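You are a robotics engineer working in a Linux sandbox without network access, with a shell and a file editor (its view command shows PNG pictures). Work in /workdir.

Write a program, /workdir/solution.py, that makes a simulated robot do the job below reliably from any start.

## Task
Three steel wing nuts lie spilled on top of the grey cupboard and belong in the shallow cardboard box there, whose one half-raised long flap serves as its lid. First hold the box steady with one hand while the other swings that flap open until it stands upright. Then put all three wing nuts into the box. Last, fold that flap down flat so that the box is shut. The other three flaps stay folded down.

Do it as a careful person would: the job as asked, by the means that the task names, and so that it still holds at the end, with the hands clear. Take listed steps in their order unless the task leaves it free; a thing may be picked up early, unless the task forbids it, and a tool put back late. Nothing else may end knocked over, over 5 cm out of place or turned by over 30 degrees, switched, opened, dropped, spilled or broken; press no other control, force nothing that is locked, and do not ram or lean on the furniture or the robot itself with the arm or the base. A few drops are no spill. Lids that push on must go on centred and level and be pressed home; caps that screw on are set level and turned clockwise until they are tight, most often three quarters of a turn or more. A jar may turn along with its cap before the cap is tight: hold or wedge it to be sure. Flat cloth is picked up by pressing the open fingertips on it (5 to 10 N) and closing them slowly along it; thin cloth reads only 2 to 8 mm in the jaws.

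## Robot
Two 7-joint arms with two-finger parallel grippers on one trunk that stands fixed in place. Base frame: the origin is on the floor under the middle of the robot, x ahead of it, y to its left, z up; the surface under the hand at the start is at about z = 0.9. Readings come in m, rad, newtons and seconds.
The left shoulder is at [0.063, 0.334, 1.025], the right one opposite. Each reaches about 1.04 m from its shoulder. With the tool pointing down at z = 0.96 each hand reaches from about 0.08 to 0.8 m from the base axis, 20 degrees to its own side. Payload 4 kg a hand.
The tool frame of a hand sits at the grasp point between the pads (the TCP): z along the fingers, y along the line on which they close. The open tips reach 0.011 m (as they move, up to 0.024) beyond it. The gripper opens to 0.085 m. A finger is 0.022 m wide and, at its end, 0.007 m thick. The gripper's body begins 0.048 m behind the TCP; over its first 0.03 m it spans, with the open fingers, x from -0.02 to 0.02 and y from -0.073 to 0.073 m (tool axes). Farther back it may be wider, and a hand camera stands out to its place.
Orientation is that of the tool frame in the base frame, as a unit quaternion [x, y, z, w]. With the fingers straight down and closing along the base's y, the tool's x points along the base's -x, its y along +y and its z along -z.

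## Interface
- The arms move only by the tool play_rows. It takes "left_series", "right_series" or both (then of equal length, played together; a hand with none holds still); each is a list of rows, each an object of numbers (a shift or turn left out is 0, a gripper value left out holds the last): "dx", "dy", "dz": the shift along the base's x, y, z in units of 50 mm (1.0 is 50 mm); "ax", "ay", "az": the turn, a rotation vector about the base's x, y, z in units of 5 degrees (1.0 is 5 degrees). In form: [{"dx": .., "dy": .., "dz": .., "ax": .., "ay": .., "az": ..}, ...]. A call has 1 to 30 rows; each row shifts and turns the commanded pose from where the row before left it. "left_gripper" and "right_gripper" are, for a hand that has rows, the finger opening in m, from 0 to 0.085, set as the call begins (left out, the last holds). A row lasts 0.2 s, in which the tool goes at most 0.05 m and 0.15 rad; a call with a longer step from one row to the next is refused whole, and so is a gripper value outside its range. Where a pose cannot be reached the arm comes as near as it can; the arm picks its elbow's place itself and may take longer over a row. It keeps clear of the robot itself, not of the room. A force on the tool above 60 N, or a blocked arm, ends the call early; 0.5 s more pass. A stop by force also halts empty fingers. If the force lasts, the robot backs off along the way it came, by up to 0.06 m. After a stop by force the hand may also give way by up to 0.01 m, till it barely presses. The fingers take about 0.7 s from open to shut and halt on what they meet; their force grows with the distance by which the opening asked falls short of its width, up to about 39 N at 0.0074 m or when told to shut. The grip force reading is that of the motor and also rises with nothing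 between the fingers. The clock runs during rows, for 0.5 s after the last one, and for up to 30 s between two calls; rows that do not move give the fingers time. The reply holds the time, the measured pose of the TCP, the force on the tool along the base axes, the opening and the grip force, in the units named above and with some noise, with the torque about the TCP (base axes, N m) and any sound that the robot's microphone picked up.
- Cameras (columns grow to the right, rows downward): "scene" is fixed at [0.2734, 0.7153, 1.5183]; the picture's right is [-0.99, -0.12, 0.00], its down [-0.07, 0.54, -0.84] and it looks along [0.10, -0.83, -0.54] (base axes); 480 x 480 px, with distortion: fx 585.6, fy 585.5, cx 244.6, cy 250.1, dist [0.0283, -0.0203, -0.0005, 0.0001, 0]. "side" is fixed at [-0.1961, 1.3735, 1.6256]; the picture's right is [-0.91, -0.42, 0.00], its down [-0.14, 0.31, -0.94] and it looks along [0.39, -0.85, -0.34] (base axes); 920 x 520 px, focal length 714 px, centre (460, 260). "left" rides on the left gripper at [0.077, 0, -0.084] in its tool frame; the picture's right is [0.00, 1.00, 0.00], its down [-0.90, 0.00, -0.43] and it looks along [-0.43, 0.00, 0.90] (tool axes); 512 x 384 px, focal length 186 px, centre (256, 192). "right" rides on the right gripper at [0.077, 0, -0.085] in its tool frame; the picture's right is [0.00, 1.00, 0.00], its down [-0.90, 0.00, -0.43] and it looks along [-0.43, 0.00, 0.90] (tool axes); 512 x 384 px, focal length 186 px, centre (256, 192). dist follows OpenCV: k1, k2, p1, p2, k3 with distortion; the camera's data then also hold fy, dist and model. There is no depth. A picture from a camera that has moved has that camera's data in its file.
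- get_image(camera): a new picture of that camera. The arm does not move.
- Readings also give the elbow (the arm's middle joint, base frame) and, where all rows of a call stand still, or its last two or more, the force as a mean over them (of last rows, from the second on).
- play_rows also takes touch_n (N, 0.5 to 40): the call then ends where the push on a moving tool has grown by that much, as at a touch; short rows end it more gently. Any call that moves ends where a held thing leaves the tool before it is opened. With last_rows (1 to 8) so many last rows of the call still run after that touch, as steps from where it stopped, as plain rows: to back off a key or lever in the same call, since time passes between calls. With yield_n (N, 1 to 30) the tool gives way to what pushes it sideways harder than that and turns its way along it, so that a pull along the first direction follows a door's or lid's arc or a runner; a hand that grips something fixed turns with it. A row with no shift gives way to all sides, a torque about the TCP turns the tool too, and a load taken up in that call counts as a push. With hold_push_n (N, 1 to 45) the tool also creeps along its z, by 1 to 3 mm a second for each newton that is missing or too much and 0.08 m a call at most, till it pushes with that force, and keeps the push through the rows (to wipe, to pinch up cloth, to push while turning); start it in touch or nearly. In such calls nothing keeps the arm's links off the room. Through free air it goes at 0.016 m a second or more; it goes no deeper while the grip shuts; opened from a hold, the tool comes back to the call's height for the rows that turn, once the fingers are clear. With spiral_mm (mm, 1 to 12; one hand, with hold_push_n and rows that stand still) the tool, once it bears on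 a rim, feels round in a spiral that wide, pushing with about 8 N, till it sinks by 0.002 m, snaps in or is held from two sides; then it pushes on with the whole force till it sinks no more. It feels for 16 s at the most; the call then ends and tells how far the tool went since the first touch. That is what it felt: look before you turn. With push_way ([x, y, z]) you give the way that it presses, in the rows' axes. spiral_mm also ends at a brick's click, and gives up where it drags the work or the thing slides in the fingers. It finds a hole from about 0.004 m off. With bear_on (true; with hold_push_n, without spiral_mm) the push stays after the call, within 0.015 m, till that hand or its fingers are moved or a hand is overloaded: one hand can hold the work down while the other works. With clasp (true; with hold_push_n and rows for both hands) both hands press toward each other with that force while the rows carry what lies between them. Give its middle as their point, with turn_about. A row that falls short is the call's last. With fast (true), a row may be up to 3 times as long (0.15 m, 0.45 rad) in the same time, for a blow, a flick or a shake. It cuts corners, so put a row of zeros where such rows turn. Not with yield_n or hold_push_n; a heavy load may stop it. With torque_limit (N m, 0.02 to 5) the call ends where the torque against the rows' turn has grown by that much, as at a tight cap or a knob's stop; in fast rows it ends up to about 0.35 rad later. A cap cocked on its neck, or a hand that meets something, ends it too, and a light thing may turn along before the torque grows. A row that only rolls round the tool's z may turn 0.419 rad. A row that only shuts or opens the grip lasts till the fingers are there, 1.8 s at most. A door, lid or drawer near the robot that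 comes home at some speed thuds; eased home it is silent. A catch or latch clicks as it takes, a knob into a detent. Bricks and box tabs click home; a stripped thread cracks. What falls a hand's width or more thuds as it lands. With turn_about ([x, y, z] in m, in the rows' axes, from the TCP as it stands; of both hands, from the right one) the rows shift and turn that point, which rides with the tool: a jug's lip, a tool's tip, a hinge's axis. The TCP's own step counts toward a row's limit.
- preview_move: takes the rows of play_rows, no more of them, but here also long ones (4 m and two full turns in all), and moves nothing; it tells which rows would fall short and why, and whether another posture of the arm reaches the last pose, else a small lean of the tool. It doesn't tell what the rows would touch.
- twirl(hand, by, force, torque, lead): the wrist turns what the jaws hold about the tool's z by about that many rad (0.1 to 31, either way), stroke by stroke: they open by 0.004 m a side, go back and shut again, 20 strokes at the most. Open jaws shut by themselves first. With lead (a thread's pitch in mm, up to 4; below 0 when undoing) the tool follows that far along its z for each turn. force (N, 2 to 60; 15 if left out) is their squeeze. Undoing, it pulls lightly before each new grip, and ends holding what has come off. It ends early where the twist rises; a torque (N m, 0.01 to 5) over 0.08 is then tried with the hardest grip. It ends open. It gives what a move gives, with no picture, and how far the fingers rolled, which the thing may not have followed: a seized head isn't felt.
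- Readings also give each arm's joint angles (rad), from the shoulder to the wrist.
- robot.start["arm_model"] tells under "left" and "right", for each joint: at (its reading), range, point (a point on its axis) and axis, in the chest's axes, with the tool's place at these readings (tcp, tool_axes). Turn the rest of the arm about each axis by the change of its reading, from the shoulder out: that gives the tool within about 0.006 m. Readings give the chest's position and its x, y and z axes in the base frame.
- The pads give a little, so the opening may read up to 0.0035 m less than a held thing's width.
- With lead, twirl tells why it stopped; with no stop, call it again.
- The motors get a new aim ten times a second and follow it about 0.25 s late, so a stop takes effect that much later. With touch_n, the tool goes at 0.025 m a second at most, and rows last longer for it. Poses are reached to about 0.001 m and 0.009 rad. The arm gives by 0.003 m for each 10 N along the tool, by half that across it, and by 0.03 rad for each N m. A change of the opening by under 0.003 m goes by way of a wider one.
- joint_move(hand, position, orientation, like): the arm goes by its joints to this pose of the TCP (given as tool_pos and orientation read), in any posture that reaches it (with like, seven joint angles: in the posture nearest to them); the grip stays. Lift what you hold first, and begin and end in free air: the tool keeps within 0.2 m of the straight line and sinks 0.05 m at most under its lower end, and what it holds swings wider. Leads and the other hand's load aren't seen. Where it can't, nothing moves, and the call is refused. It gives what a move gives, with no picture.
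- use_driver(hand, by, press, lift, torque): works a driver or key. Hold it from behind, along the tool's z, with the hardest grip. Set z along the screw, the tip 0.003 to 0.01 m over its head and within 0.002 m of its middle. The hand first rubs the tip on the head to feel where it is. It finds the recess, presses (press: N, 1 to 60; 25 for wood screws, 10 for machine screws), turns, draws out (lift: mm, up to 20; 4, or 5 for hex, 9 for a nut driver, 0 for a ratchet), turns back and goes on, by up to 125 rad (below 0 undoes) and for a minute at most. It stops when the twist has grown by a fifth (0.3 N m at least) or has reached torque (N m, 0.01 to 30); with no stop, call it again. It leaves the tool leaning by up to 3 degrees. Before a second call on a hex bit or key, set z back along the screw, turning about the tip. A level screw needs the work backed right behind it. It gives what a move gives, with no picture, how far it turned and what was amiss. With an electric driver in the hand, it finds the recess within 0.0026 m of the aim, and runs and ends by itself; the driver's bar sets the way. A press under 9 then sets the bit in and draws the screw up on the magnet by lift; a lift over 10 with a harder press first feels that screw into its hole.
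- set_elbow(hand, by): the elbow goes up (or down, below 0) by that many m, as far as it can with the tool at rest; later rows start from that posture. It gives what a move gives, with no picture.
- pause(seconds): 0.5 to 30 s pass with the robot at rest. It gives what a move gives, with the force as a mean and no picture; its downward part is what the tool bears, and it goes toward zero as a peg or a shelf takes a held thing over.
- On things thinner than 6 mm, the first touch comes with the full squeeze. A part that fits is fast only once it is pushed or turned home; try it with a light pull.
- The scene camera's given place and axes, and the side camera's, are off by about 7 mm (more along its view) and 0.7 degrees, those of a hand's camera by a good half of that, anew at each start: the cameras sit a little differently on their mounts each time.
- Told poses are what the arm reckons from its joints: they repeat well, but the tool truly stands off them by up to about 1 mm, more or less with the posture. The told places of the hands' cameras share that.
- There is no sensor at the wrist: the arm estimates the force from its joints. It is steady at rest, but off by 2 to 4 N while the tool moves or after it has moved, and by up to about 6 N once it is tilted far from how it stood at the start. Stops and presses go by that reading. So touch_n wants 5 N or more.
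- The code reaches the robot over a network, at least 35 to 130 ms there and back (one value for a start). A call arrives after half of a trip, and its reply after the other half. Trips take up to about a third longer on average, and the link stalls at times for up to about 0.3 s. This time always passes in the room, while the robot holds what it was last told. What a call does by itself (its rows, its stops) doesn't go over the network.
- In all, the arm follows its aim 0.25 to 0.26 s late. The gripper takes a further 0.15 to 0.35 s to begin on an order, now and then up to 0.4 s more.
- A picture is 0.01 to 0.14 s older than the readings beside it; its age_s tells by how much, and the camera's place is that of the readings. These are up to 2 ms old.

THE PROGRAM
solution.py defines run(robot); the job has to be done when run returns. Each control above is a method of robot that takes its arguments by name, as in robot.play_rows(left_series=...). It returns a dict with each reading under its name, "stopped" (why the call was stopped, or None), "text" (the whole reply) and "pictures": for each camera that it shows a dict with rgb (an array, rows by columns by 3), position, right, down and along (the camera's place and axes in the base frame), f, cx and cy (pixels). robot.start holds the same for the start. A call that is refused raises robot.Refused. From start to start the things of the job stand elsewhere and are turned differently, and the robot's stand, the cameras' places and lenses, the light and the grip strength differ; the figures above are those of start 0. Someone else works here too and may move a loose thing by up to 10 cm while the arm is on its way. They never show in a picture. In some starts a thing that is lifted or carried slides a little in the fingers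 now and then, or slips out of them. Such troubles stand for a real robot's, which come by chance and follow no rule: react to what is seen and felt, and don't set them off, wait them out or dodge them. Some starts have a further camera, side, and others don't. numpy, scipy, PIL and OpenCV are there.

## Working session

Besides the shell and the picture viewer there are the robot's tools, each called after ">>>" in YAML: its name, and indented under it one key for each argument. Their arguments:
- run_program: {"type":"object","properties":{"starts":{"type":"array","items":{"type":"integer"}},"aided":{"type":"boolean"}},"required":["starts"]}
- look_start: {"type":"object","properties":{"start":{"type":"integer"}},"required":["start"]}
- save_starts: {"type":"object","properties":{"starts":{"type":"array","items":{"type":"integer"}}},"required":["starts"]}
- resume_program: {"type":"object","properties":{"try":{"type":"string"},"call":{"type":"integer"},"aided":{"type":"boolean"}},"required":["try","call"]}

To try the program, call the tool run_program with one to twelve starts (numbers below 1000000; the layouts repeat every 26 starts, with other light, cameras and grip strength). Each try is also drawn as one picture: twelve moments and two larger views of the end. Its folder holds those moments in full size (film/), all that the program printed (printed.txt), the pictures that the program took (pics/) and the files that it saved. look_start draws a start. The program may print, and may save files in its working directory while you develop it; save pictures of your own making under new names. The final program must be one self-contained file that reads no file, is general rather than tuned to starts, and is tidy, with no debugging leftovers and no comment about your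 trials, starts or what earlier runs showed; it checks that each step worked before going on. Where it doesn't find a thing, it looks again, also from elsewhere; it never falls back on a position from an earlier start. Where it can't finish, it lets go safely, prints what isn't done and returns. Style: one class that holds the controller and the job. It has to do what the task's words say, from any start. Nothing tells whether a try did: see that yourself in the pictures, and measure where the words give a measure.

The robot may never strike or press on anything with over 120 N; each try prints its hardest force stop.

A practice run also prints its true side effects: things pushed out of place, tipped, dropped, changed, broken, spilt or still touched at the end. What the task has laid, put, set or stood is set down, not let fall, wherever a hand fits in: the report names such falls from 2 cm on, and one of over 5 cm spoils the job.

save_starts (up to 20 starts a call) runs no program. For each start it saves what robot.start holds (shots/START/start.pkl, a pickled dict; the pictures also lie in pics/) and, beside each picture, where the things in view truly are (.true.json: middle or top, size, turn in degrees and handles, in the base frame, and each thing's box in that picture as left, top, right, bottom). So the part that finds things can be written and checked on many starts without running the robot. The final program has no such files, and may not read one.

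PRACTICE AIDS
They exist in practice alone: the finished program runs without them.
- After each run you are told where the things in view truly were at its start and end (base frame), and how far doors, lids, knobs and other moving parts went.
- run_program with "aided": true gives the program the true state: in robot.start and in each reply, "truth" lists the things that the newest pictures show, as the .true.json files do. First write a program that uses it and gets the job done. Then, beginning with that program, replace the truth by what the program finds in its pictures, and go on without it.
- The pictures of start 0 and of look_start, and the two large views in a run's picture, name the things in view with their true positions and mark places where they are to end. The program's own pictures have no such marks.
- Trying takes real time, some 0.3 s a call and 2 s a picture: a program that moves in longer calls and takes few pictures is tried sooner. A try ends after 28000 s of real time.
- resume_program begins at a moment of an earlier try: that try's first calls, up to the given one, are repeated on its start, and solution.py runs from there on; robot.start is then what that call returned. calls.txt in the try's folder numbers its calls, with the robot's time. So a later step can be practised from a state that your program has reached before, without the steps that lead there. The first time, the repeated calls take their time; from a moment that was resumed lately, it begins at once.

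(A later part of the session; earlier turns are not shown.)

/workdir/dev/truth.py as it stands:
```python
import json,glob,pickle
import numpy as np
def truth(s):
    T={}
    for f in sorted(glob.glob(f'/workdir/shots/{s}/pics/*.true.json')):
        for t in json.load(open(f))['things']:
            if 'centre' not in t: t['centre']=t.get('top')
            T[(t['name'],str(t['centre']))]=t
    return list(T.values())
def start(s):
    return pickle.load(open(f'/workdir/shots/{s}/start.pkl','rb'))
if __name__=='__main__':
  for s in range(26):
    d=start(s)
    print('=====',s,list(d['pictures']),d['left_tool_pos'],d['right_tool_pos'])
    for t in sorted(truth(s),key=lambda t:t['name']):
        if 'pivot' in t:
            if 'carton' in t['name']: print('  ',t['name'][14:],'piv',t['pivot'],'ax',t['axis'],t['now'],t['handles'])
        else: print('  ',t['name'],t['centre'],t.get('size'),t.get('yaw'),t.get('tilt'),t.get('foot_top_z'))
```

```bash
cd /workdir; sed -n 286,303p dev/core.py; tail -42 runs/006_start13/log.txt | cut -c1-260
```

```text
            edges += [([0.0097, side * (pad + y), -0.027], [0, 0, 1]) for y in np.linspace(0.003, 0.006, 5)]
            edges += [([x, side * (pad + 0.0003), 0.01], [0, -side, 1]) for x in np.linspace(-0.008, 0.009, 5)]
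            edges += [([0.0097, side * (pad + y), 0.01], [0, 0, 1.5]) for y in np.linspace(0.0008, 0.0015, 3)]
        points, across = np.transpose(edges, (1, 0, 2))
        pairs = np.vstack([points + 0.0008 * across, points - 0.0008 * across])
        blue = np.log(cv2.GaussianBlur(view["rgb"][..., 2].astype(np.float32), (0, 0), 0.7) + 4)
        shift = np.zeros(3)
        for spacing, count in ((0.0012, 13), (0.0002, 6)):
            shifts = shift + spacing * np.array(list(itertools.product(range(-count, count + 1), repeat=3)))
            values = self.sample(view, blue, pose[:3] + (pairs - shifts[:, None]) @ axes.T)
            contrast = np.tanh(values[:, :len(edges)] - values[:, len(edges):]).mean(1)
            shift = shifts[contrast.argmax()]
        if contrast.max() > 0.4:
            self.camera_shift[hand] = shift

    def look(self, hand):
        """A new picture from a hand, with its colours relative to the cupboard and the part no hand covers."""
        view = dict(self.robot.get_image(camera=hand)["pictures"][hand], hand=hand)
 123.2 look 23 right
 125.2   play right 7 None None [ 0.524 -0.164  1.19  25.071 -0.295  0.235] w 0.0269 F [1.3, 1.3, -0.9] J [ 0.2  0.2 -0.3  1.3  0.3  1.3  2.6] E1.44 
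 125.2 look 24 right
 125.2 box True 1 [ 0.682 -0.102  0.144 -2.978] match 0.98 true ([0.678, -0.102], 0.0, [-3.0]) 0.0s
 127.3   play right 7 0 None [ 0.779 -0.201  1.122 28.962  0.232 -0.   ] w 0.0 F [-15.1, -0.2, 0.5] J [ 0.1  0.7 -0.3  0.7  0.3  1.2  2.8] E1.34 
 128.4   play right 7 None 8 [ 0.779 -0.201  1.122 28.962  0.232 -0.   ] w 0.0 F [-4.1, 0.5, 2.9] J [ 0.1  0.7 -0.3  0.7  0.3  1.2  2.8] E1.34 stopped in row 2 (right hand): TOUCH
 129.8   play right 19 None 15 [ 0.779 -0.2    1.115 29.073  0.262  0.118] w 0.0 F [-3.4, 1.4, 0.5] J [ 0.1  0.7 -0.3  0.7  0.3  1.2  2.8] E1.34 stopped in row 1 (right hand): TOUCH
 168.1   play right 175 None 7 [ 0.711 -0.201  0.994 30.852  0.464 -0.   ] w 0.0 F [1.9, 1.2, -1.0] J [ 0.1  0.6 -0.2  1.4  0.4  0.7  2.6] E1.38 
 169.4   play right 4 None None [ 0.712 -0.201  1.044 30.963  0.432 -0.119] w 0.0 F [1.4, 0.9, -0.6] J [ 0.1  0.5 -0.3  1.3  0.4  0.8  2.7] E1.39 
 171.4   play right 7 None None [ 0.521 -0.162  1.189 25.071 -0.27   0.352] w 0.0 F [2.6, 2.5, -0.5] J [ 0.2  0.2 -0.4  1.3  0.3  1.3  2.6] E1.44 
 171.4 look 25 right
 171.4 box True 1 [ 0.682 -0.101 -0.129 -2.797] match 0.97 true ([0.678, -0.102], 0.0, [-3.7]) 0.0s
 173.4   play right 7 0 None [ 0.779 -0.201  1.122 28.962 -0.004 -0.474] w 0.0 F [-14.7, 0.2, 0.4] J [ 0.1  0.7 -0.3  0.7  0.3  1.2  2.8] E1.34 
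 174.6   play right 7 None 8 [ 0.779 -0.201  1.122 28.962 -0.09  -0.355] w 0.0 F [-5.0, 2.1, 1.7] J [ 0.1  0.7 -0.3  0.7  0.3  1.3  2.8] E1.34 stopped in row 2 (right hand): TOUCH
 176.2   play right 19 None 15 [ 0.779 -0.2    1.112 29.184  0.232 -0.   ] w 0.0 F [-5.7, 2.1, -0.3] J [ 0.1  0.7 -0.3  0.8  0.3  1.2  2.8] E1.34 stopped in row 2 (right hand): TOUCH
 214.1   play right 173 None 11 [ 0.712 -0.201  0.993 29.656  0.055 -0.237] w 0.0 F [1.6, 0.8, 1.1] J [ 0.1  0.6 -0.2  1.4  0.4  0.7  2.6] E1.38 
 215.4   play right 4 None None [ 0.712 -0.202  1.043 29.657  0.17  -0.237] w 0.0 F [2.1, 2.0, -1.0] J [ 0.1  0.5 -0.3  1.3  0.4  0.8  2.7] E1.39 
 218.1   play right 7 None None [ 0.523 -0.16   1.189 25.07  -0.347 -0.   ] w 0.0 F [1.3, 0.8, -1.4] J [ 0.2  0.2 -0.4  1.3  0.3  1.3  2.6] E1.44 
 218.1 look 26 right
 218.1 box True 1 [ 0.682 -0.101 -0.18  -2.177] match 0.98 true ([0.678, -0.102], 0.0, [-4.4]) 0.0s
 220.2   play right 7 0 None [ 0.779 -0.203  1.122 28.962 -0.004 -0.474] w 0.0 F [-12.3, -0.5, 0.1] J [ 0.1  0.7 -0.3  0.7  0.3  1.2  2.8] E1.34 
 221.3   play right 7 None 8 [ 0.779 -0.203  1.122 28.851 -0.003 -0.474] w 0.0 F [-5.3, 1.4, 2.7] J [ 0.1  0.7 -0.3  0.7  0.3  1.2  2.8] E1.34 stopped in row 2 (right hand): TOUCH
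 223.0   play right 19 None 15 [ 0.779 -0.201  1.109 28.823  0.172 -0.237] w 0.0 F [-6.1, 1.8, -0.6] J [ 0.1  0.7 -0.3  0.8  0.3  1.2  2.8] E1.34 stopped in row 2 (right hand): TOUCH
 261.1   play right 170 None 15 [ 0.713 -0.202  0.994 31.214 -0.014 -0.476] w 0.0 F [2.8, 1.8, 0.1] J [ 0.1  0.6 -0.2  1.4  0.4  0.7  2.6] E1.38 
 262.5   play right 4 None None [ 0.713 -0.202  1.044 31.214  0.019 -0.357] w 0.0 F [2.1, 0.8, -0.2] J [ 0.1  0.5 -0.3  1.3  0.4  0.8  2.6] E1.39 
 264.4   play right 7 None None [ 0.521 -0.16   1.19  25.294 -0.052 -0.235] w 0.0 F [1.6, 1.1, -0.3] J [ 0.2  0.2 -0.4  1.3  0.3  1.3  2.6] E1.44 
 264.4 look 27 right
 264.4 box True 1 [ 0.682 -0.101 -0.207 -3.62 ] match 0.98 true ([0.678, -0.102], 0.0, [-4.7]) 0.0s
 266.5   play right 7 0 None [ 0.779 -0.201  1.123 28.822 -0.377 -0.118] w 0.0 F [-17.4, -0.3, 3.4] J [ 0.1  0.7 -0.3  0.7  0.3  1.3  2.8] E1.34 
 267.6   play right 7 None 8 [ 0.779 -0.201  1.123 28.962 -0.232 -0.   ] w 0.0 F [-4.0, 0.1, 2.0] J [ 0.1  0.7 -0.3  0.7  0.3  1.3  2.8] E1.34 stopped in row 2 (right hand): TOUCH
 269.0   play right 19 None 15 [ 0.779 -0.2    1.115 29.184  0.    -0.   ] w 0.0 F [-2.8, 1.7, 0.1] J [ 0.1  0.7 -0.3  0.7  0.3  1.2  2.8] E1.34 stopped in row 1 (right hand): TOUCH
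 307.5   play right 176 None 19 [ 0.711 -0.201  0.994 29.184  0.    -0.   ] w 0.0 F [1.8, 2.4, -0.1] J [ 0.1  0.6 -0.3  1.4  0.4  0.7  2.6] E1.38 
 308.9   play right 4 None None [ 0.71  -0.202  1.044 29.184  0.    -0.   ] w 0.0 F [1.3, 2.0, -1.0] J [ 0.1  0.5 -0.3  1.3  0.4  0.9  2.7] E1.39 
 310.8   play right 7 None None [ 0.522 -0.16   1.189 25.182 -0.141 -0.117] w 0.0 F [1.9, 1.0, 0.0] J [ 0.2  0.2 -0.4  1.3  0.3  1.3  2.6] E1.44 
 310.8 look 28 right
 310.8 box True 1 [ 0.682 -0.101 -0.137 -3.031] match 0.98 true ([0.678, -0.102], 0.0, [-4.7]) 0.0s
 312.9   play right 7 0 None [ 0.779 -0.201  1.124 28.823 -0.03  -0.118] w 0.0 F [-15.4, 0.0, 1.7] J [ 0.1  0.7 -0.3  0.7  0.3  1.3  2.8] E1.34 
 314.0   play right 7 None 8 [ 0.779 -0.201  1.123 28.711 -0.059 -0.237] w 0.0 F [-5.3, -0.1, 2.3] J [ 0.1  0.7 -0.3  0.7  0.3  1.3  2.8] E1.34 stopped in row 2 (right hand): TOUCH
 315.6   play right 19 None 15 [ 0.779 -0.2    1.114 28.712  0.086 -0.118] w 0.0 F [-5.3, 1.0, -0.9] J [ 0.1  0.7 -0.3  0.7  0.3  1.2  2.8] E1.34 stopped in row 1 (right hand): TOUCH
 353.8   play right 175 None 23 [ 0.712 -0.2    0.995 30.601 -0.116 -0.   ] w 0.0 F [1.8, 0.5, 0.9] J [ 0.1  0.6 -0.2  1.4  0.4  0.7  2.6] E1.38 
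 355.2   play right 4 None None [ 0.711 -0.201  1.044 30.49  -0.116 -0.   ] w 0.0 F [1.9, 2.3, -1.3] J [ 0.1  0.5 -0.3  1.3  0.4  0.8  2.6] E1.39 
 358.1   play right 12 None None [  0.28   -0.329   1.2     0.506   0.079 -35.385] w 0.0 F [1.0, -0.6, -0.7] J [-0.2 -0.2 -0.2  1.5 -0.   1.8  2.6] E1.44 
```

```bash
cd /workdir; grep -v "^ *[0-9.]* look" runs/006_start9/log.txt | sed -n 20,100p | cut -c1-230
```

```text
  32.1   play right 6 None None [ 0.368 -0.227  1.19  25.105 -2.353 -4.933] w 0.0 F [0.2, 0.0, -0.7] J [-1.2 -0.6 -0.7  1.7 -0.6  1.5 -2.8] E1.36 
  32.1 box True 1 [ 0.536 -0.181 -5.695 -0.564] match 0.99 true ([0.531, -0.183], -6.0, [-3.4]) 0.0s
  34.3   play left 4 0.045 None [ 0.424 -0.062  1.021 40.005 -3.457 85.081] w 0.0456 F [-1.6, -0.5, 1.7] J [ 1.   0.4 -0.2  1.8  0.9  0.9 -0.1] E1.42 
  38.0   play left 16 0.085 None [ 0.36   0.04   1.201 10.098 -0.25  -0.23 ] w 0.0853 F [-0.6, -0.6, 2.5] J [ 0.5  0.2 -0.5  1.2  0.2  1.7  2.2] E1.44 
  38.0   play right 4 0.085 None [  0.36   -0.271   1.2    10.105   0.31  -14.764] w 0.0853 F [-0.1, -0.4, -0.2] J [-1.5 -0.5 -0.9  1.5 -0.5  1.8 -2.9] E1.40 
  40.4   play left 5 0.085 None [ 0.519  0.13   1.2   14.591  0.345  0.   ] w 0.0853 F [-0.3, 0.0, 0.6] J [ 0.3  0.3 -0.4  1.   0.3  1.6  2.6] E1.42 
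  40.4   play right 4 0.085 None [ 0.499 -0.2    1.199 14.824 -0.198 -5.084] w 0.0853 F [-0.3, -1.7, -1.0] J [-2.  -0.6 -1.4  1.2 -0.7  1.7 -2.9] E1.38 
  42.8   play left 5 0.085 None [ 0.501  0.309  1.2   15.268  0.123 19.989] w 0.0853 F [-0.7, 0.3, 3.2] J [-0.1  0.1 -0.2  1.3  0.1  1.5  2.7] E1.44 
  45.1   play left 5 0.085 None [ 0.341  0.282  1.2    5.036 -0.147 20.302] w 0.0853 F [0.4, 0.3, 1.8] J [-0.1 -0.1 -0.2  1.5 -0.   1.7  2.7] E1.44 
  45.1   play right 5 0.085 None [ 0.361 -0.08   1.2   10.212  0.01   0.115] w 0.0853 F [-1.7, 0.2, -0.8] J [-1.5 -0.7 -1.1  1.2 -0.7  1.9 -3.1] E1.35 
  45.1 box True 7 [ 0.536 -0.186 -5.376  0.829] match 0.97 true ([0.531, -0.183], -6.0, [-3.4]) 0.2s
  45.1 grasp left [  0.359  -0.225   0.9   -11.   ] 0.7 [  0.359  -0.225   0.926   0.      0.    -11.   ] w0.032 room 0.028 0.0s
  45.1 drop left 0.012 9.5 [0.039 0.028 0.036] [  8.832 -12.884  -5.376] room 0.005 0.5s
  45.1 grasp right [  0.359  -0.225   0.9   -11.   ] 0.5 [  0.359  -0.225   0.926   0.      0.    -11.   ] w0.032 room 0.028 0.0s
  45.1 drop right 0.012 -1.5 [0.03  0.036 0.032] [ 0.     0.    -5.376] room 0.010 0.1s
  47.1   play left 3 None None [ 0.279  0.33   1.201  0.179 -0.184 35.166] w 0.0853 F [-0.6, 0.6, 0.9] J [-0.2 -0.2 -0.1  1.5 -0.   1.8  2.6] E1.44 
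  47.1 grasp right [  0.359  -0.225   0.9   -11.   ] 0.5 [  0.359  -0.225   0.926   0.      0.    -11.   ] w0.032 room 0.028 0.0s
  49.2   play right 7 0.032 None [  0.359  -0.225   0.986   0.      0.    -11.136] w 0.0323 F [-0.4, -0.4, -0.4] J [-1.8 -0.8 -1.3  1.9 -0.7  1.5 -2.7] E1.33 
  49.2 grasp right [  0.359  -0.225   0.9   -11.   ] 0.1 [  0.359  -0.225   0.926   0.      0.    -11.   ] w0.032 room 0.028 0.0s
  50.5   play right 3 0.032 None [  0.359  -0.225   0.962  -0.022  -0.228 -11.136] w 0.0323 F [-0.3, 0.0, -1.0] J [-1.8 -0.8 -1.3  2.  -0.8  1.4 -2.7] E1.32 
  52.6   play right 8 None 8 [  0.359  -0.225   0.926  -0.022  -0.228 -11.136] w 0.0323 F [-0.3, 1.0, 1.0] J [-1.8 -0.8 -1.4  2.1 -0.8  1.4 -2.6] E1.31 
  55.7   play right 5 0 None [  0.359  -0.225   0.926  -0.195   0.364 -11.136] w 0.0124 F [-0.7, 0.9, 0.0] J [-1.8 -0.8 -1.4  2.1 -0.8  1.4 -2.6] E1.31 
  57.1   play right 4 None None [  0.358  -0.225   0.956   0.207  -0.249 -10.555] w 0.0124 F [-0.1, 0.4, -0.5] J [-1.8 -0.8 -1.3  2.  -0.8  1.4 -2.7] E1.32 
  57.1 PICKED True 0.0124
  57.1 drop right 0.0124 -1.5 [0.03  0.036 0.032] [ 0.     0.    -5.376] room 0.010 0.1s
  59.5   play right 9 None None [ 0.569 -0.153  1.042  0.017  0.343 -5.616] w 0.0124 F [-0.8, -1.1, -0.5] J [-2.3 -0.9 -1.7  1.1 -0.9  1.8 -3. ] E1.28 
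  63.4   play right 8 None 10 [ 0.568 -0.152  0.958  0.104 -0.234 -5.273] w 0.0124 F [-1.1, -0.7, 0.8] J [-2.2 -1.  -1.7  1.3 -1.   1.6 -2.9] E1.25 
  65.7   play right 9 None 6 [ 0.57  -0.153  0.935  0.109 -0.12  -5.158] w 0.0124 F [-1.3, -0.3, 4.1] J [-2.2 -1.  -1.7  1.3 -1.   1.6 -2.9] E1.24 
  67.7   play right 5 0.0264 None [ 0.57  -0.152  0.932  0.109 -0.12  -5.158] w 0.0265 F [-0.1, 0.2, 0.2] J [-2.2 -1.  -1.7  1.3 -1.   1.6 -2.9] E1.24 
  70.2   play right 6 None None [ 0.569 -0.153  1.042 -0.229  0.011 -5.502] w 0.0265 F [-1.0, 0.1, 0.0] J [-2.3 -0.9 -1.6  1.1 -0.9  1.8 -3. ] E1.28 
  70.2 PLACED True
  70.2 grasp left [ 0.338 -0.076  0.9   58.   ] 0.9 [ 0.338 -0.076  0.926  0.     0.    58.   ] w0.032 room 0.033 0.0s
  70.2 drop left 0.012 9.8 [ 0.03  -0.04   0.036] [ -2.249 -23.894  -5.376] room 0.004 0.4s
  70.2 grasp right [ 0.338 -0.076  0.9   58.   ] 3.1 [   0.338   -0.076    0.926    0.      -0.    -122.   ] w0.032 room 0.033 0.0s
  70.2 drop right 0.012 -1.6 [ 0.03  -0.036  0.032] [ 0.     0.    -5.376] room 0.010 0.0s
  70.2 grasp right [ 0.338 -0.076  0.9   58.   ] 3.1 [   0.338   -0.076    0.926    0.      -0.    -122.   ] w0.032 room 0.033 0.0s
  73.3   play right 19 0.032 None [  0.537  -0.144   1.04   -0.162   0.38  -21.091] w 0.0323 F [-0.8, -2.0, -0.3] J [-2.2 -1.1 -1.2  1.2 -1.2  2.1 -3.1] E1.21  right hand out of reach, approached as far as the arm can: row 4 (row 
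  73.3 grasp right [ 0.338 -0.076  0.9   58.   ] 2.8 [   0.338   -0.076    0.926    0.      -0.    -122.   ] w0.032 room 0.033 0.0s
  74.3   play right 17 0.032 None [  0.536  -0.144   1.04   -0.05    0.359 -20.979] w 0.0323 F [-1.0, -2.1, 0.0] J [-2.2 -1.1 -1.2  1.2 -1.2  2.1 -3.1] E1.21  right hand out of reach, approached as far as the arm can: row 2 (row 2
  74.3 grasp right [ 0.338 -0.076  0.9   58.   ] 2.8 [   0.338   -0.076    0.926    0.      -0.    -122.   ] w0.032 room 0.033 0.0s
  75.5   play right 17 0.032 None [  0.535  -0.144   1.039  -0.161   0.381 -21.563] w 0.0323 F [-0.4, -1.0, 0.1] J [-2.2 -1.1 -1.2  1.2 -1.2  2.1 -3.1] E1.21  right hand out of reach, approached as far as the arm can: row 2 (row 2
  75.5 grasp right [ 0.338 -0.076  0.9   58.   ] 2.8 [   0.338   -0.076    0.926    0.      -0.    -122.   ] w0.032 room 0.033 0.0s
  76.5   play right 17 0.032 None [  0.534  -0.145   1.039  -0.048   0.359 -21.563] w 0.0323 F [-1.1, -1.3, -0.4] J [-2.2 -1.1 -1.2  1.2 -1.2  2.  -3.1] E1.21  right hand out of reach, approached as far as the arm can: row 2 (row 
  76.5 grasp right [ 0.338 -0.076  0.9   58.   ] 2.8 [   0.338   -0.076    0.926    0.      -0.    -122.   ] w0.032 room 0.033 0.0s
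  77.6   play right 17 0.032 None [  0.532  -0.145   1.039   0.357   0.631 -22.148] w 0.0323 F [-0.7, -1.3, 0.3] J [-2.2 -1.1 -1.2  1.2 -1.2  2.  -3.1] E1.21  right hand out of reach, approached as far as the arm can: row 2 (row 2
  77.6 PICKED False 0.0323
  79.8   play left 8 0.085 None [ 0.359  0.039  1.2   10.099  0.449 -0.115] w 0.0853 F [-0.3, 0.5, 1.6] J [ 0.4  0.2 -0.7  1.2  0.3  1.7  2.2] E1.44 
  79.8   play right 7 0.085 None [  0.359  -0.27    1.199  10.065  -0.072 -15.235] w 0.0853 F [0.6, -0.5, -1.4] J [-1.8 -0.7 -0.8  1.5 -0.7  2.  -2.6] E1.35 
  82.3   play left 5 0.085 None [ 0.519  0.13   1.2   15.06  -0.375 -0.231] w 0.0853 F [-0.8, 0.9, 1.8] J [ 0.1  0.3 -0.6  1.   0.4  1.6  2.5] E1.42 
  82.3   play right 4 0.085 None [ 0.501 -0.2    1.2   15.182 -0.184 -4.859] w 0.0853 F [-1.1, -0.9, -0.5] J [-2.1 -0.7 -1.1  1.2 -1.   1.9 -2.8] E1.33 
  84.1   play left 5 0.085 None [ 0.499  0.31   1.2   15.168  0.035 20.331] w 0.0853 F [-0.9, 0.2, 1.0] J [-0.3  0.1 -0.5  1.3  0.1  1.5  2.7] E1.44 
  86.4   play left 5 0.085 None [ 0.342  0.281  1.2    4.994  0.058 19.83 ] w 0.0853 F [-0.3, -0.3, 2.6] J [-0.4 -0.1 -0.4  1.5 -0.   1.7  2.7] E1.44 
  86.4   play right 5 0.085 None [ 0.359 -0.08   1.2   10.098 -0.26  -0.345] w 0.0853 F [-0.8, 0.1, 0.0] J [-1.6 -0.8 -1.   1.2 -0.8  2.  -3. ] E1.32 
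  86.4 box True 7 [ 0.536 -0.185 -5.391  0.857] match 0.97 true ([0.531, -0.183], -6.0, [-3.4]) 0.2s
  86.4 grasp left [ 0.338 -0.076  0.9   58.   ] 1.3 [ 0.338 -0.076  0.926  0.     0.    58.   ] w0.032 room 0.033 0.0s
  86.4 drop left 0.012 9.6 [ 0.03  -0.04   0.036] [ -2.255 -23.894  -5.391] room 0.004 0.4s
  86.4 grasp right [ 0.338 -0.076  0.9   58.   ] 3.4 [   0.338   -0.076    0.926    0.      -0.    -122.   ] w0.032 room 0.033 0.0s
  86.4 drop right 0.012 -1.4 [ 0.03  -0.036  0.032] [ 0.     0.    -5.391] room 0.010 0.0s
  88.3   play left 3 None None [ 0.279  0.329  1.2   -0.075 -0.144 35.022] w 0.0853 F [0.6, 0.3, 2.1] J [-0.4 -0.2 -0.3  1.5 -0.1  1.8  2.7] E1.44 
  88.3 grasp right [ 0.338 -0.076  0.9   58.   ] 3.4 [   0.338   -0.076    0.926    0.      -0.    -122.   ] w0.032 room 0.033 0.0s
  89.8   play right 18 0.032 None [  0.358  -0.082   1.181   9.336   0.103 -10.014] w 0.0319 F [-0.1, 0.1, -0.1] J [-1.6 -0.8 -0.9  1.3 -0.9  2.1 -3.1] E1.30  right hand out of reach, approached as far as the arm can: row 2 (row 2
  89.8 grasp right [ 0.338 -0.076  0.9   58.   ] 3.2 [   0.338   -0.076    0.926    0.      -0.    -122.   ] w0.032 room 0.033 0.0s
  90.6   play right 17 0.032 None [  0.358  -0.081   1.179   9.331  -0.059 -10.597] w 0.0319 F [-0.7, 1.0, -0.1] J [-1.6 -0.8 -0.9  1.3 -0.9  2.  -3.1] E1.30  right hand out of reach, approached as far as the arm can: row 1 (row 1
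  90.6 grasp right [ 0.338 -0.076  0.9   58.   ] 3.2 [   0.338   -0.076    0.926    0.      -0.    -122.   ] w0.032 room 0.033 0.0s
  91.4   play right 17 0.032 None [  0.358  -0.083   1.177   9.327  -0.096 -11.055] w 0.0319 F [-0.5, 0.7, -0.7] J [-1.6 -0.8 -0.9  1.3 -0.9  2.  -3.1] E1.30  right hand out of reach, approached as far as the arm can: row 1 (row 1
  91.4 grasp right [ 0.338 -0.076  0.9   58.   ] 3.2 [   0.338   -0.076    0.926    0.      -0.    -122.   ] w0.032 room 0.033 0.0s
  92.2   play right 17 0.032 None [  0.358  -0.084   1.174   9.59    0.147 -11.982] w 0.0319 F [0.1, 0.5, -1.1] J [-1.6 -0.9 -0.9  1.4 -0.9  2.  -3.1] E1.30  right hand out of reach, approached as far as the arm can: row 1 (row 1:
  92.2 grasp right [ 0.338 -0.076  0.9   58.   ] 3.2 [   0.338   -0.076    0.926    0.      -0.    -122.   ] w0.032 room 0.033 0.0s
  93.0   play right 17 0.032 None [  0.358  -0.084   1.172   9.461   0.007 -12.439] w 0.0319 F [-0.6, 0.0, 0.0] J [-1.6 -0.9 -0.9  1.4 -0.9  2.  -3.1] E1.29  right hand out of reach, approached as far as the arm can: row 1 (row 1:
  93.0 PICKED False 0.0319
  96.0   play left 8 0.085 None [ 0.36   0.042  1.2    9.984 -0.334  0.115] w 0.0853 F [-1.0, 0.0, 1.9] J [ 0.2  0.3 -1.   1.2  0.4  1.7  2.1] E1.43 
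  96.0   play right 5 0.085 None [  0.36   -0.271   1.2    10.117   0.404 -14.992] w 0.0853 F [0.9, 0.0, 0.3] J [-1.7 -0.6 -0.9  1.5 -0.6  1.9 -2.7] E1.37 
  98.4   play left 5 0.085 None [ 0.519  0.128  1.2   14.819  0.085 -0.231] w 0.0853 F [0.0, 0.5, 1.1] J [ 0.   0.4 -0.9  1.   0.5  1.7  2.4] E1.41 
  98.4   play right 4 0.085 None [ 0.5   -0.201  1.2   15.08   0.09  -5.436] w 0.0853 F [0.3, -0.5, -0.6] J [-2.  -0.7 -1.2  1.2 -0.9  1.8 -2.8] E1.35 
 100.8   play left 5 0.085 None [ 0.5    0.31   1.2   15.013  0.256 20.444] w 0.0853 F [-1.7, 1.0, 1.2] J [-0.6  0.2 -0.8  1.2  0.2  1.5  2.6] E1.44 
 102.7   play left 5 0.085 None [ 0.34   0.28   1.199  5.278 -0.231 20.056] w 0.0853 F [-1.1, 0.4, 2.0] J [-0.8 -0.2 -0.7  1.5 -0.1  1.7  2.8] E1.44 
 102.7   play right 5 0.085 None [ 0.359 -0.08   1.2    9.984  0.219 -0.115] w 0.0853 F [-0.6, 0.1, -0.5] J [-1.6 -0.7 -1.   1.3 -0.8  2.  -3. ] E1.33 
 102.7 box True 7 [ 0.536 -0.186 -5.314  1.032] match 0.97 true ([0.531, -0.183], -6.0, [-3.4]) 0.2s
 102.7 grasp left [ 0.338 -0.076  0.9   58.   ] 1.3 [ 0.338 -0.076  0.926  0.     0.    58.   ] w0.032 room 0.033 0.0s
 102.7 drop left 0.012 9.6 [ 0.03  -0.04   0.036] [ -2.223 -23.897  -5.314] room 0.004 0.4s
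 102.7 grasp right [ 0.338 -0.076  0.9   58.   ] 3.4 [   0.338   -0.076    0.926    0.      -0.    -122.   ] w0.032 room 0.033 0.0s
```

```bash
cd /workdir; grep -v "^ *[0-9.]* look" runs/006_start9/log.txt | sed -n 1,20p | cut -c1-330; python3 -c "
import sys; sys.path.insert(0,'dev')
from truth import *
d=start(9); 
for h in ('left','right'):
    print(h); 
    for k,v in d['arm_model'][h].items(): print(' ',k,v)
print(d['left_joint angles'],d['right_joint angles'])
"; grep -n "out of reach" runs/006_start9/log.txt | head -2 | cut -c1-900; head -30 runs/006_start9/calls.txt | cut -c1-200
```

```text
   1.7   play left 3 0.085 None [ 0.36   0.04   1.2    9.984 -0.095  0.23 ] w 0.0853 F [-0.7, 0.6, 2.2] J [ 0.6  0.2 -0.3  1.2  0.2  1.7  2.2] E1.44 
   1.7   play right 4 0.085 None [  0.359  -0.27    1.2    10.074   0.073 -14.878] w 0.0853 F [-1.8, 0.4, -1.7] J [-1.6 -0.5 -0.9  1.5 -0.5  1.8 -2.9] E1.39 
   4.1   play left 5 0.085 None [ 0.519  0.13   1.199 14.931 -0.175 -0.462] w 0.0853 F [-1.0, 0.8, 2.0] J [ 0.3  0.3 -0.3  1.   0.2  1.6  2.6] E1.43 
   4.1   play right 4 0.085 None [ 0.5   -0.2    1.199 14.967  0.11  -5.321] w 0.0853 F [-0.7, 0.8, -0.3] J [-2.  -0.6 -1.4  1.2 -0.7  1.8 -2.9] E1.37 
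   6.5   play left 5 0.085 None [ 0.501  0.31   1.2   14.772  0.314 20.331] w 0.0853 F [0.0, 0.6, 2.0] J [-0.   0.1 -0.1  1.3  0.   1.5  2.7] E1.44 
   8.9   play left 5 0.085 None [ 0.34   0.279  1.2    5.484 -0.083 19.943] w 0.0853 F [-1.6, 0.3, 1.0] J [ 0.  -0.1 -0.2  1.5 -0.   1.7  2.6] E1.44 
   8.9   play right 5 0.085 None [ 0.361 -0.081  1.201 10.212 -0.24  -0.115] w 0.0853 F [-0.9, 0.1, -0.1] J [-1.5 -0.7 -1.1  1.2 -0.7  1.9 -3.1] E1.35 
   8.9 box True 7 [ 0.531 -0.185 -5.294 48.352] match 0.94 true ([0.528, -0.182], -5.0, [45.0]) 0.2s
  11.3   play right 4 None None [ 0.367 -0.228  1.189 24.52  -2.261 -5.163] w 0.0853 F [-0.3, -1.0, 0.1] J [-1.3 -0.6 -0.7  1.7 -0.6  1.5 -2.8] E1.36 
  11.3 box True 1 [ 0.532 -0.181 -5.086 49.168] match 0.98 true ([0.528, -0.182], -5.0, [45.0]) 0.0s
  15.6   play left 14 0.04 None [ 0.425 -0.061  1.024 39.605 -3.946 84.572] w 0.0399 F [-1.6, 0.9, 1.3] J [ 1.   0.3 -0.2  1.8  0.9  0.9 -0. ] E1.42 
  15.6 box True 1 [ 0.532 -0.181 -5.151 49.392] match 0.99 true ([0.528, -0.182], -5.0, [45.0]) 0.0s
  17.0   play left 4 None None [ 0.436 -0.062  0.994 40.029 -3.491 84.991] w 0.0399 F [-0.7, 0.5, 2.9] J [ 1.   0.4 -0.1  1.8  1.   0.8 -0.1] E1.41 
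  19.6   play left 15 None 6 [ 0.436 -0.061  0.982 40.029 -3.491 84.991] w 0.0399 F [-0.2, 0.2, 1.2] J [ 1.   0.4 -0.1  1.8  1.   0.8 -0.2] E1.41 stopped in row 10 (left hand): TOUCH heard: thud
  22.0   play left 5 0.031 None [ 0.435 -0.062  0.984 40.685 -3.792 85.156] w 0.0328 F [-3.7, 3.1, 13.1] J [ 1.   0.4 -0.1  1.8  1.   0.8 -0.2] E1.41 
  23.6   play right 5 0 None [ 0.483 -0.277  1.074 44.422 -4.02  -5.205] w 0.0 F [0.2, 1.0, -1.6] J [-1.4 -0.6 -1.   2.2 -1.1  0.7 -2.4] E1.37 
  25.2   play right 5 None None [ 0.532 -0.282  1.024 45.126 -4.41  -5.216] w 0.0 F [-0.9, 1.4, 0.7] J [-1.7 -0.5 -1.5  2.2 -1.3  0.4 -2.1] E1.40 
  29.0   play right 12 None 20 [ 0.603 -0.287  1.064 44.788 -3.852 -5.335] w 0.0 F [-0.3, 1.7, -1.0] J [-1.9 -0.6 -1.6  1.9 -1.2  0.6 -2.3] E1.38 
  30.2   play right 3 None None [ 0.567 -0.285  1.1   44.9   -3.739 -5.335] w 0.0 F [2.5, 2.6, -0.4] J [-1.7 -0.5 -1.3  1.9 -1.1  0.7 -2.4] E1.38 
  32.1   play right 6 None None [ 0.368 -0.227  1.19  25.105 -2.353 -4.933] w 0.0 F [0.2, 0.0, -0.7] J [-1.2 -0.6 -0.7  1.7 -0.6  1.5 -2.8] E1.36 
left
  at [0.48834, 0.48363, -0.29985, 0.85905, 0.14259, 1.81602, 2.41955]
  range [[-3.05433, 3.05433], [-2.19911, 2.19911], [-3.05433, 3.05433], [0.03491, 2.53073], [-3.05433, 3.05433], [-2.04204, 2.04204], [-3.05433, 3.05433]]
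  point [[0.06, 0.33, -0.1284], [0.0625, 0.3347, 0.0], [0.1519, 0.2945, 0.1863], [0.2339, 0.244, 0.3734], [0.3815, 0.1059, 0.4247], [0.4586, 0.0379, 0.4503], [0.4585, 0.0379, 0.2829]]
  axis [[0.0, 0.0, -1.0], [0.4692, 0.8831, 0.0], [0.4106, -0.2181, 0.8853], [0.6792, 0.721, -0.1374], [0.7288, -0.6405, 0.242], [0.66, 0.7512, 0.0005], [-0.0002, 0.0009, -1.0]]
  slides [False, False, False, False, False, False, False]
  tcp [0.4584, 0.0381, 0.1408]
  tool_axes [[-1.0, -0.0011, 0.0002], [-0.0011, 1.0, 0.0009], [-0.0002, 0.0009, -1.0]]
right
  at [-1.70292, -0.39584, -1.16274, 1.50674, -0.37036, 1.7846, -2.65412]
  range [[-3.05433, 3.05433], [-2.19911, 2.19911], [-3.05433, 3.05433], [0.03491, 2.53073], [-3.05433, 3.05433], [-2.04204, 2.04204], [-3.05433, 3.05433]]
  point [[0.06, -0.33, -0.1284], [0.0547, -0.3293, 0.0], [0.059, -0.248, 0.1941], [0.0729, -0.1626, 0.386], [0.2561, -0.2531, 0.4278], [0.3476, -0.3015, 0.4503], [0.3476, -0.3014, 0.2828]]
  axis [[0.0, 0.0, 1.0], [0.9913, -0.1318, 0.0], [-0.0508, -0.3822, -0.9227], [0.5049, 0.7873, -0.3539], [-0.8632, 0.4584, -0.2117], [0.469, 0.8832, -0.0001], [0.0005, -0.0001, 1.0]]
  slides [False, False, False, False, False, False, False]
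  tcp [0.3475, -0.3013, 0.1408]
  tool_axes [[-1.0, 0.0007, 0.0005], [0.0007, 1.0, 0.0001], [-0.0005, 0.0001, -1.0]]
[0.489, 0.483, -0.3, 0.859, 0.143, 1.815, 2.419] [-1.703, -0.396, -1.162, 1.506, -0.37, 1.785, -2.655]
75:  73.3   play right 19 0.032 None [  0.537  -0.144   1.04   -0.162   0.38  -21.091] w 0.0323 F [-0.8, -2.0, -0.3] J [-2.2 -1.1 -1.2  1.2 -1.2  2.1 -3.1] E1.21  right hand out of reach, approached as far as the arm can: row 4 (row 4: joint 6, 7 at its end (1 is at the shoulder); short by 0.013 m and 0.122 rad)
78:  74.3   play right 17 0.032 None [  0.536  -0.144   1.04   -0.05    0.359 -20.979] w 0.0323 F [-1.0, -2.1, 0.0] J [-2.2 -1.1 -1.2  1.2 -1.2  2.1 -3.1] E1.21  right hand out of reach, approached as far as the arm can: row 2 (row 2: joint 6, 7 at its end (1 is at the shoulder); short by 0.014 m and 0.122 rad)
1 1.7 s play_rows
2 1.8 s get_image
3 1.8 s get_image
4 4.1 s play_rows
5 4.2 s get_image
6 4.2 s get_image
7 6.5 s play_rows
8 6.6 s get_image
9 8.9 s play_rows
10 8.9 s get_image
11 9.0 s get_image
12 11.3 s play_rows
13 11.3 s get_image
14 15.6 s play_rows
15 15.6 s get_image
16 17.0 s play_rows
17 19.6 s play_rows
18 22.0 s play_rows
19 23.6 s play_rows
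20 25.2 s play_rows
21 29.0 s play_rows
22 30.2 s play_rows
23 32.1 s play_rows
24 32.1 s get_image
25 34.3 s play_rows
26 38.0 s play_rows
27 38.0 s get_image
28 38.1 s get_image
29 40.4 s play_rows
30 40.4 s get_image
```

```bash
cd /workdir; grep -v "^ *[0-9.]* look" runs/006_start0/log.txt | sed -n 27,110p | cut -c1-200 | grep -v "grasp\|drop"
```

```text
  46.1   play left 5 0.085 None [ 0.501  0.31   1.2   15.195 -0.123 19.989] w 0.0848 F [-1.1, 1.7, 0.5] J [-0.   0.1 -0.1  1.3  0.   1.5  2.7] E1.44 
  47.9   play left 5 0.085 None [ 0.339  0.28   1.2    5.375 -0.092 20.189] w 0.0848 F [-1.4, 1.9, 0.1] J [ 0.  -0.1 -0.1  1.5 -0.   1.7  2.6] E1.44 
  47.9   play right 5 0.085 None [ 0.359 -0.08   1.2   10.213 -0.104  0.115] w 0.0851 F [0.1, -0.1, 0.0] J [ 0.4  0.1 -0.5  1.3  0.2  1.7  2.3] E1.44 
  47.9 box True 7 [ 0.566 -0.088  0.361  3.611] match 0.98 true ([0.562, -0.086], 0.0, [-2.5]) 0.2s
  50.8   play right 7 None None [  0.281  -0.33    1.2     0.139   0.437 -35.275] w 0.0851 F [0.1, 0.6, 0.9] J [-0.1 -0.2 -0.   1.5 -0.   1.8  2.6] E1.44 
  54.2   play left 9 0.043 None [ 0.377  0.041  0.985 21.254 13.691 50.871] w 0.0429 F [-1.0, -0.6, 2.4] J [ 0.8  0.4 -0.3  1.7  0.6  1.2  0.9] E1.42 
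  56.4   play left 3 0.043 None [ 0.386  0.043  0.962 21.254 13.691 50.871] w 0.0429 F [-1.7, 2.3, 1.2] J [ 0.8  0.4 -0.3  1.8  0.6  1.1  0.8] E1.41 
  58.7   play left 8 None 8 [ 0.398  0.053  0.93  21.041 13.845 51.396] w 0.0429 F [0.4, 0.2, 2.2] J [ 0.8  0.4 -0.3  1.8  0.7  1.   0.8] E1.41 
  61.1   play left 5 0 None [ 0.398  0.052  0.933 21.517 13.408 51.29 ] w 0.0029 F [-1.3, 0.7, 4.5] J [ 0.8  0.4 -0.3  1.8  0.7  1.   0.8] E1.41 
  63.8   play left 5 0.043 None [ 0.398  0.052  0.933 21.517 13.408 51.29 ] w 0.0429 F [-2.2, 2.2, -1.2] J [ 0.8  0.4 -0.3  1.8  0.7  1.   0.8] E1.41 
  65.2   play left 4 None None [ 0.376  0.04   0.982 21.123 13.692 51.134] w 0.0429 F [1.3, 0.4, 1.2] J [ 0.8  0.4 -0.3  1.7  0.6  1.2  0.9] E1.42 
  65.2 PICKED False 0.0429
  68.6   play left 10 0.085 None [ 0.36   0.04   1.199 10.098 -0.145 -0.345] w 0.0851 F [0.3, 2.0, 1.7] J [ 0.5  0.2 -0.5  1.2  0.2  1.7  2.2] E1.44 
  68.6   play right 5 0.085 None [  0.361  -0.27    1.2     9.818  -0.125 -14.878] w 0.0851 F [-0.4, 0.2, 0.4] J [ 0.1 -0.1 -0.1  1.5  0.   1.6  2.7] E1.44 
  71.3   play left 5 0.085 None [ 0.52   0.129  1.201 14.947  0.145  0.231] w 0.0851 F [-0.9, 2.1, 1.9] J [ 0.2  0.3 -0.4  1.   0.3  1.6  2.6] E1.42 
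  71.3   play right 4 0.085 None [ 0.5   -0.199  1.2   14.938 -0.203 -5.084] w 0.0851 F [-0.9, -0.2, 0.1] J [ 0.2  0.2 -0.2  1.2  0.1  1.5  2.7] E1.44 
  74.0   play left 5 0.085 None [ 0.501  0.31   1.199 14.917  0.06  19.969] w 0.0851 F [-0.4, 0.5, 1.7] J [-0.2  0.1 -0.3  1.3  0.1  1.5  2.7] E1.44 
  75.8   play left 5 0.085 None [ 0.34   0.281  1.201  5.443  0.148 20.056] w 0.0851 F [1.4, 0.9, 0.5] J [-0.1 -0.1 -0.3  1.5 -0.   1.7  2.7] E1.44 
  75.8   play right 5 0.085 None [ 0.359 -0.08   1.199 10.213  0.219 -0.115] w 0.0851 F [-0.1, 0.0, -0.2] J [ 0.4  0.1 -0.4  1.3  0.2  1.6  2.3] E1.44 
  75.8 box True 7 [ 0.566 -0.088  0.376  3.557] match 0.98 true ([0.562, -0.086], 0.0, [-2.5]) 0.2s
  77.8   play left 3 None None [ 0.28   0.33   1.2   -0.081 -0.506 35.022] w 0.0851 F [-0.1, 1.5, 1.7] J [-0.2 -0.2 -0.1  1.5 -0.   1.8  2.6] E1.44 
  79.9   play right 7 0.043 None [ 0.393  0.053  0.987 11.233  3.291 16.879] w 0.0432 F [0.1, -0.2, 0.8] J [ 0.6  0.4 -0.5  1.6  0.4  1.1  2.2] E1.41 
  81.3   play right 3 0.043 None [ 0.399  0.053  0.963 11.77   3.538 17.352] w 0.0432 F [0.0, -0.1, 0.9] J [ 0.6  0.5 -0.5  1.6  0.4  1.   2.2] E1.40 
  83.6   play right 8 None 8 [ 0.405  0.056  0.928 11.673  3.488 17.01 ] w 0.0432 F [-0.1, -1.5, 0.1] J [ 0.6  0.5 -0.4  1.6  0.4  0.9  2.2] E1.39 
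  85.8   play right 5 0 None [ 0.406  0.056  0.928 11.441  3.438 16.879] w 0.0144 F [-1.2, 0.8, 1.1] J [ 0.6  0.5 -0.4  1.6  0.4  0.9  2.2] E1.39 
  87.1   play right 3 None None [ 0.399  0.055  0.958 11.441  3.438 16.879] w 0.0144 F [0.0, 0.5, 0.3] J [ 0.6  0.5 -0.5  1.6  0.4  1.   2.2] E1.40 
  87.1 PICKED True 0.0144
  89.8   play right 9 None None [ 0.585 -0.053  1.042 10.211  0.281  0.575] w 0.0144 F [0.3, -0.1, 0.1] J [ 0.4  0.6 -0.4  1.1  0.3  1.3  2.5] E1.37 
  93.8   play right 8 None 10 [ 0.601 -0.051  0.958 10.212  0.166  0.575] w 0.0144 F [0.1, 0.1, 1.4] J [ 0.3  0.7 -0.3  1.2  0.3  1.1  2.4] E1.35 
  96.9   play right 9 None 6 [ 0.605 -0.051  0.937  9.984  0.135  0.23 ] w 0.0128 F [-1.3, 0.3, 1.1] J [ 0.3  0.7 -0.3  1.2  0.4  1.1  2.4] E1.34 stopped in row 9 (right hand): TOUCH
  98.9   play right 5 0.0268 None [ 0.604 -0.051  0.937  9.87   0.135  0.23 ] w 0.0269 F [-0.8, -0.9, 0.1] J [ 0.3  0.7 -0.3  1.2  0.4  1.1  2.4] E1.34 
 100.8   play right 6 None None [ 0.586 -0.051  1.043  9.87   0.135  0.23 ] w 0.0269 F [-0.9, -0.5, -0.1] J [ 0.3  0.6 -0.4  1.1  0.3  1.4  2.5] E1.37 
 100.8 PLACED True
 104.9   play right 13 0.032 None [  0.388   0.123   0.985  -0.269  -0.243 -58.978] w 0.0317 F [2.2, -0.3, 0.0] J [ 0.8  0.7 -0.2  1.1  0.1  1.4  1.1] E1.36 
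 106.1   play right 2 0.032 None [  0.388   0.123   0.962   0.269   0.243 -58.921] w 0.0317 F [-0.4, -0.3, 1.6] J [ 0.8  0.7 -0.2  1.2  0.1  1.3  1.1] E1.36 
 108.4   play right 8 None 8 [  0.389   0.123   0.926   0.113   0.199 -58.921] w 0.0317 F [0.9, 0.1, 1.5] J [ 0.8  0.7 -0.2  1.3  0.1  1.2  1.1] E1.35 
 110.6   play right 5 0 None [  0.389   0.123   0.927  -0.299   0.169 -58.921] w 0.0125 F [0.5, -0.5, 1.1] J [ 0.8  0.7 -0.2  1.2  0.1  1.2  1.1] E1.35 
 111.9   play right 3 None None [  0.388   0.123   0.957   0.243  -0.269 -58.921] w 0.0125 F [-0.1, 0.2, 1.1] J [ 0.8  0.7 -0.2  1.2  0.1  1.3  1.1] E1.35 
 111.9 PICKED True 0.0125
 115.2   play right 13 None None [ 0.586 -0.124  1.041  9.87  -0.105  0.115] w 0.0029 F [-0.2, 1.1, 1.1] J [ 0.2  0.5 -0.4  1.2  0.3  1.3  2.6] E1.39 
 115.2 PLACED False
 118.4   play left 8 0.085 None [ 0.36   0.041  1.201  9.87  -0.239 -0.115] w 0.0851 F [0.4, 1.9, 0.8] J [ 0.3  0.2 -0.7  1.2  0.3  1.7  2.2] E1.44 
 118.4   play right 8 0.085 None [  0.361  -0.27    1.2     9.864   0.226 -14.764] w 0.0851 F [-0.1, -0.2, 0.7] J [-0.1 -0.1 -0.3  1.5 -0.   1.6  2.7] E1.44 
 121.1   play left 5 0.085 None [ 0.518  0.129  1.199 15.288  0.345  0.   ] w 0.0851 F [-0.5, 2.4, -1.2] J [ 0.1  0.4 -0.6  1.   0.4  1.6  2.5] E1.42 
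 121.1   play right 4 0.085 None [ 0.499 -0.2    1.2   15.292 -0.235 -5.205] w 0.0851 F [-0.6, 0.0, 0.1] J [ 0.1  0.2 -0.4  1.2  0.2  1.5  2.6] E1.44 
 123.8   play left 5 0.085 None [ 0.501  0.31   1.2   14.959 -0.181 19.855] w 0.0851 F [0.8, 1.9, 1.7] J [-0.4  0.2 -0.5  1.3  0.1  1.5  2.7] E1.44 
 125.6   play left 5 0.085 None [ 0.34   0.279  1.2    5.182  0.34  20.189] w 0.0851 F [0.7, 0.7, 1.2] J [-0.4 -0.1 -0.5  1.5 -0.   1.7  2.7] E1.44 
 125.6   play right 5 0.085 None [ 0.36  -0.081  1.2   10.098  0.125  0.115] w 0.0851 F [0.5, 0.4, -0.1] J [ 0.3  0.1 -0.5  1.3  0.2  1.6  2.3] E1.44 
 125.6 box True 7 [ 0.567 -0.088  0.405  4.208] match 0.98 true ([0.562, -0.086], 0.0, [-2.5]) 0.2s
 127.7   play left 3 None None [ 0.279  0.33   1.2    0.028 -0.472 34.804] w 0.0851 F [-1.0, 1.4, 1.3] J [-0.5 -0.2 -0.3  1.5 -0.1  1.8  2.7] E1.44 
 130.2   play right 9 0.033835123713895784 None [ 0.399  0.204  0.984 16.023 17.368 47.996] w 0.0339 F [-1.2, 0.1, -0.4] J [ 0.7  0.6 -0.6  1.4  0.6  0.9  2.5] E1.37 
 131.6   play right 3 0.033835123713895784 None [ 0.407  0.209  0.961 16.037 17.964 47.782] w 0.0339 F [0.3, 0.0, 0.1] J [ 0.7  0.7 -0.6  1.4  0.7  0.8  2.5] E1.36 
 133.7   play right 7 None 8 [ 0.416  0.221  0.93  16.014 17.972 47.889] w 0.0339 F [0.5, 0.4, 0.9] J [ 0.7  0.7 -0.6  1.4  0.7  0.8  2.5] E1.34 
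 135.9   play right 5 0 None [ 0.416  0.221  0.931 16.013 18.19  48.306] w 0.0122 F [-1.0, -1.2, 2.8] J [ 0.7  0.7 -0.6  1.4  0.7  0.8  2.5] E1.34 
 137.2   play right 3 None None [ 0.408  0.21   0.955 16.419 17.897 47.889] w 0.0029 F [0.6, -0.4, -1.6] J [ 0.7  0.7 -0.6  1.4  0.7  0.8  2.5] E1.36 
 139.2   play right 5 0.033835123713895784 None [ 0.408  0.211  0.955 16.419 17.897 47.889] w 0.0339 F [0.2, -0.8, -1.4] J [ 0.7  0.7 -0.6  1.4  0.7  0.8  2.5] E1.36 
 140.5   play right 3 None None [ 0.4    0.202  0.984 15.895 17.651 47.842] w 0.0339 F [0.1, 0.6, -0.9] J [ 0.7  0.6 -0.6  1.4  0.6  0.9  2.5] E1.37 
 140.5 PICKED False 0.0339
```

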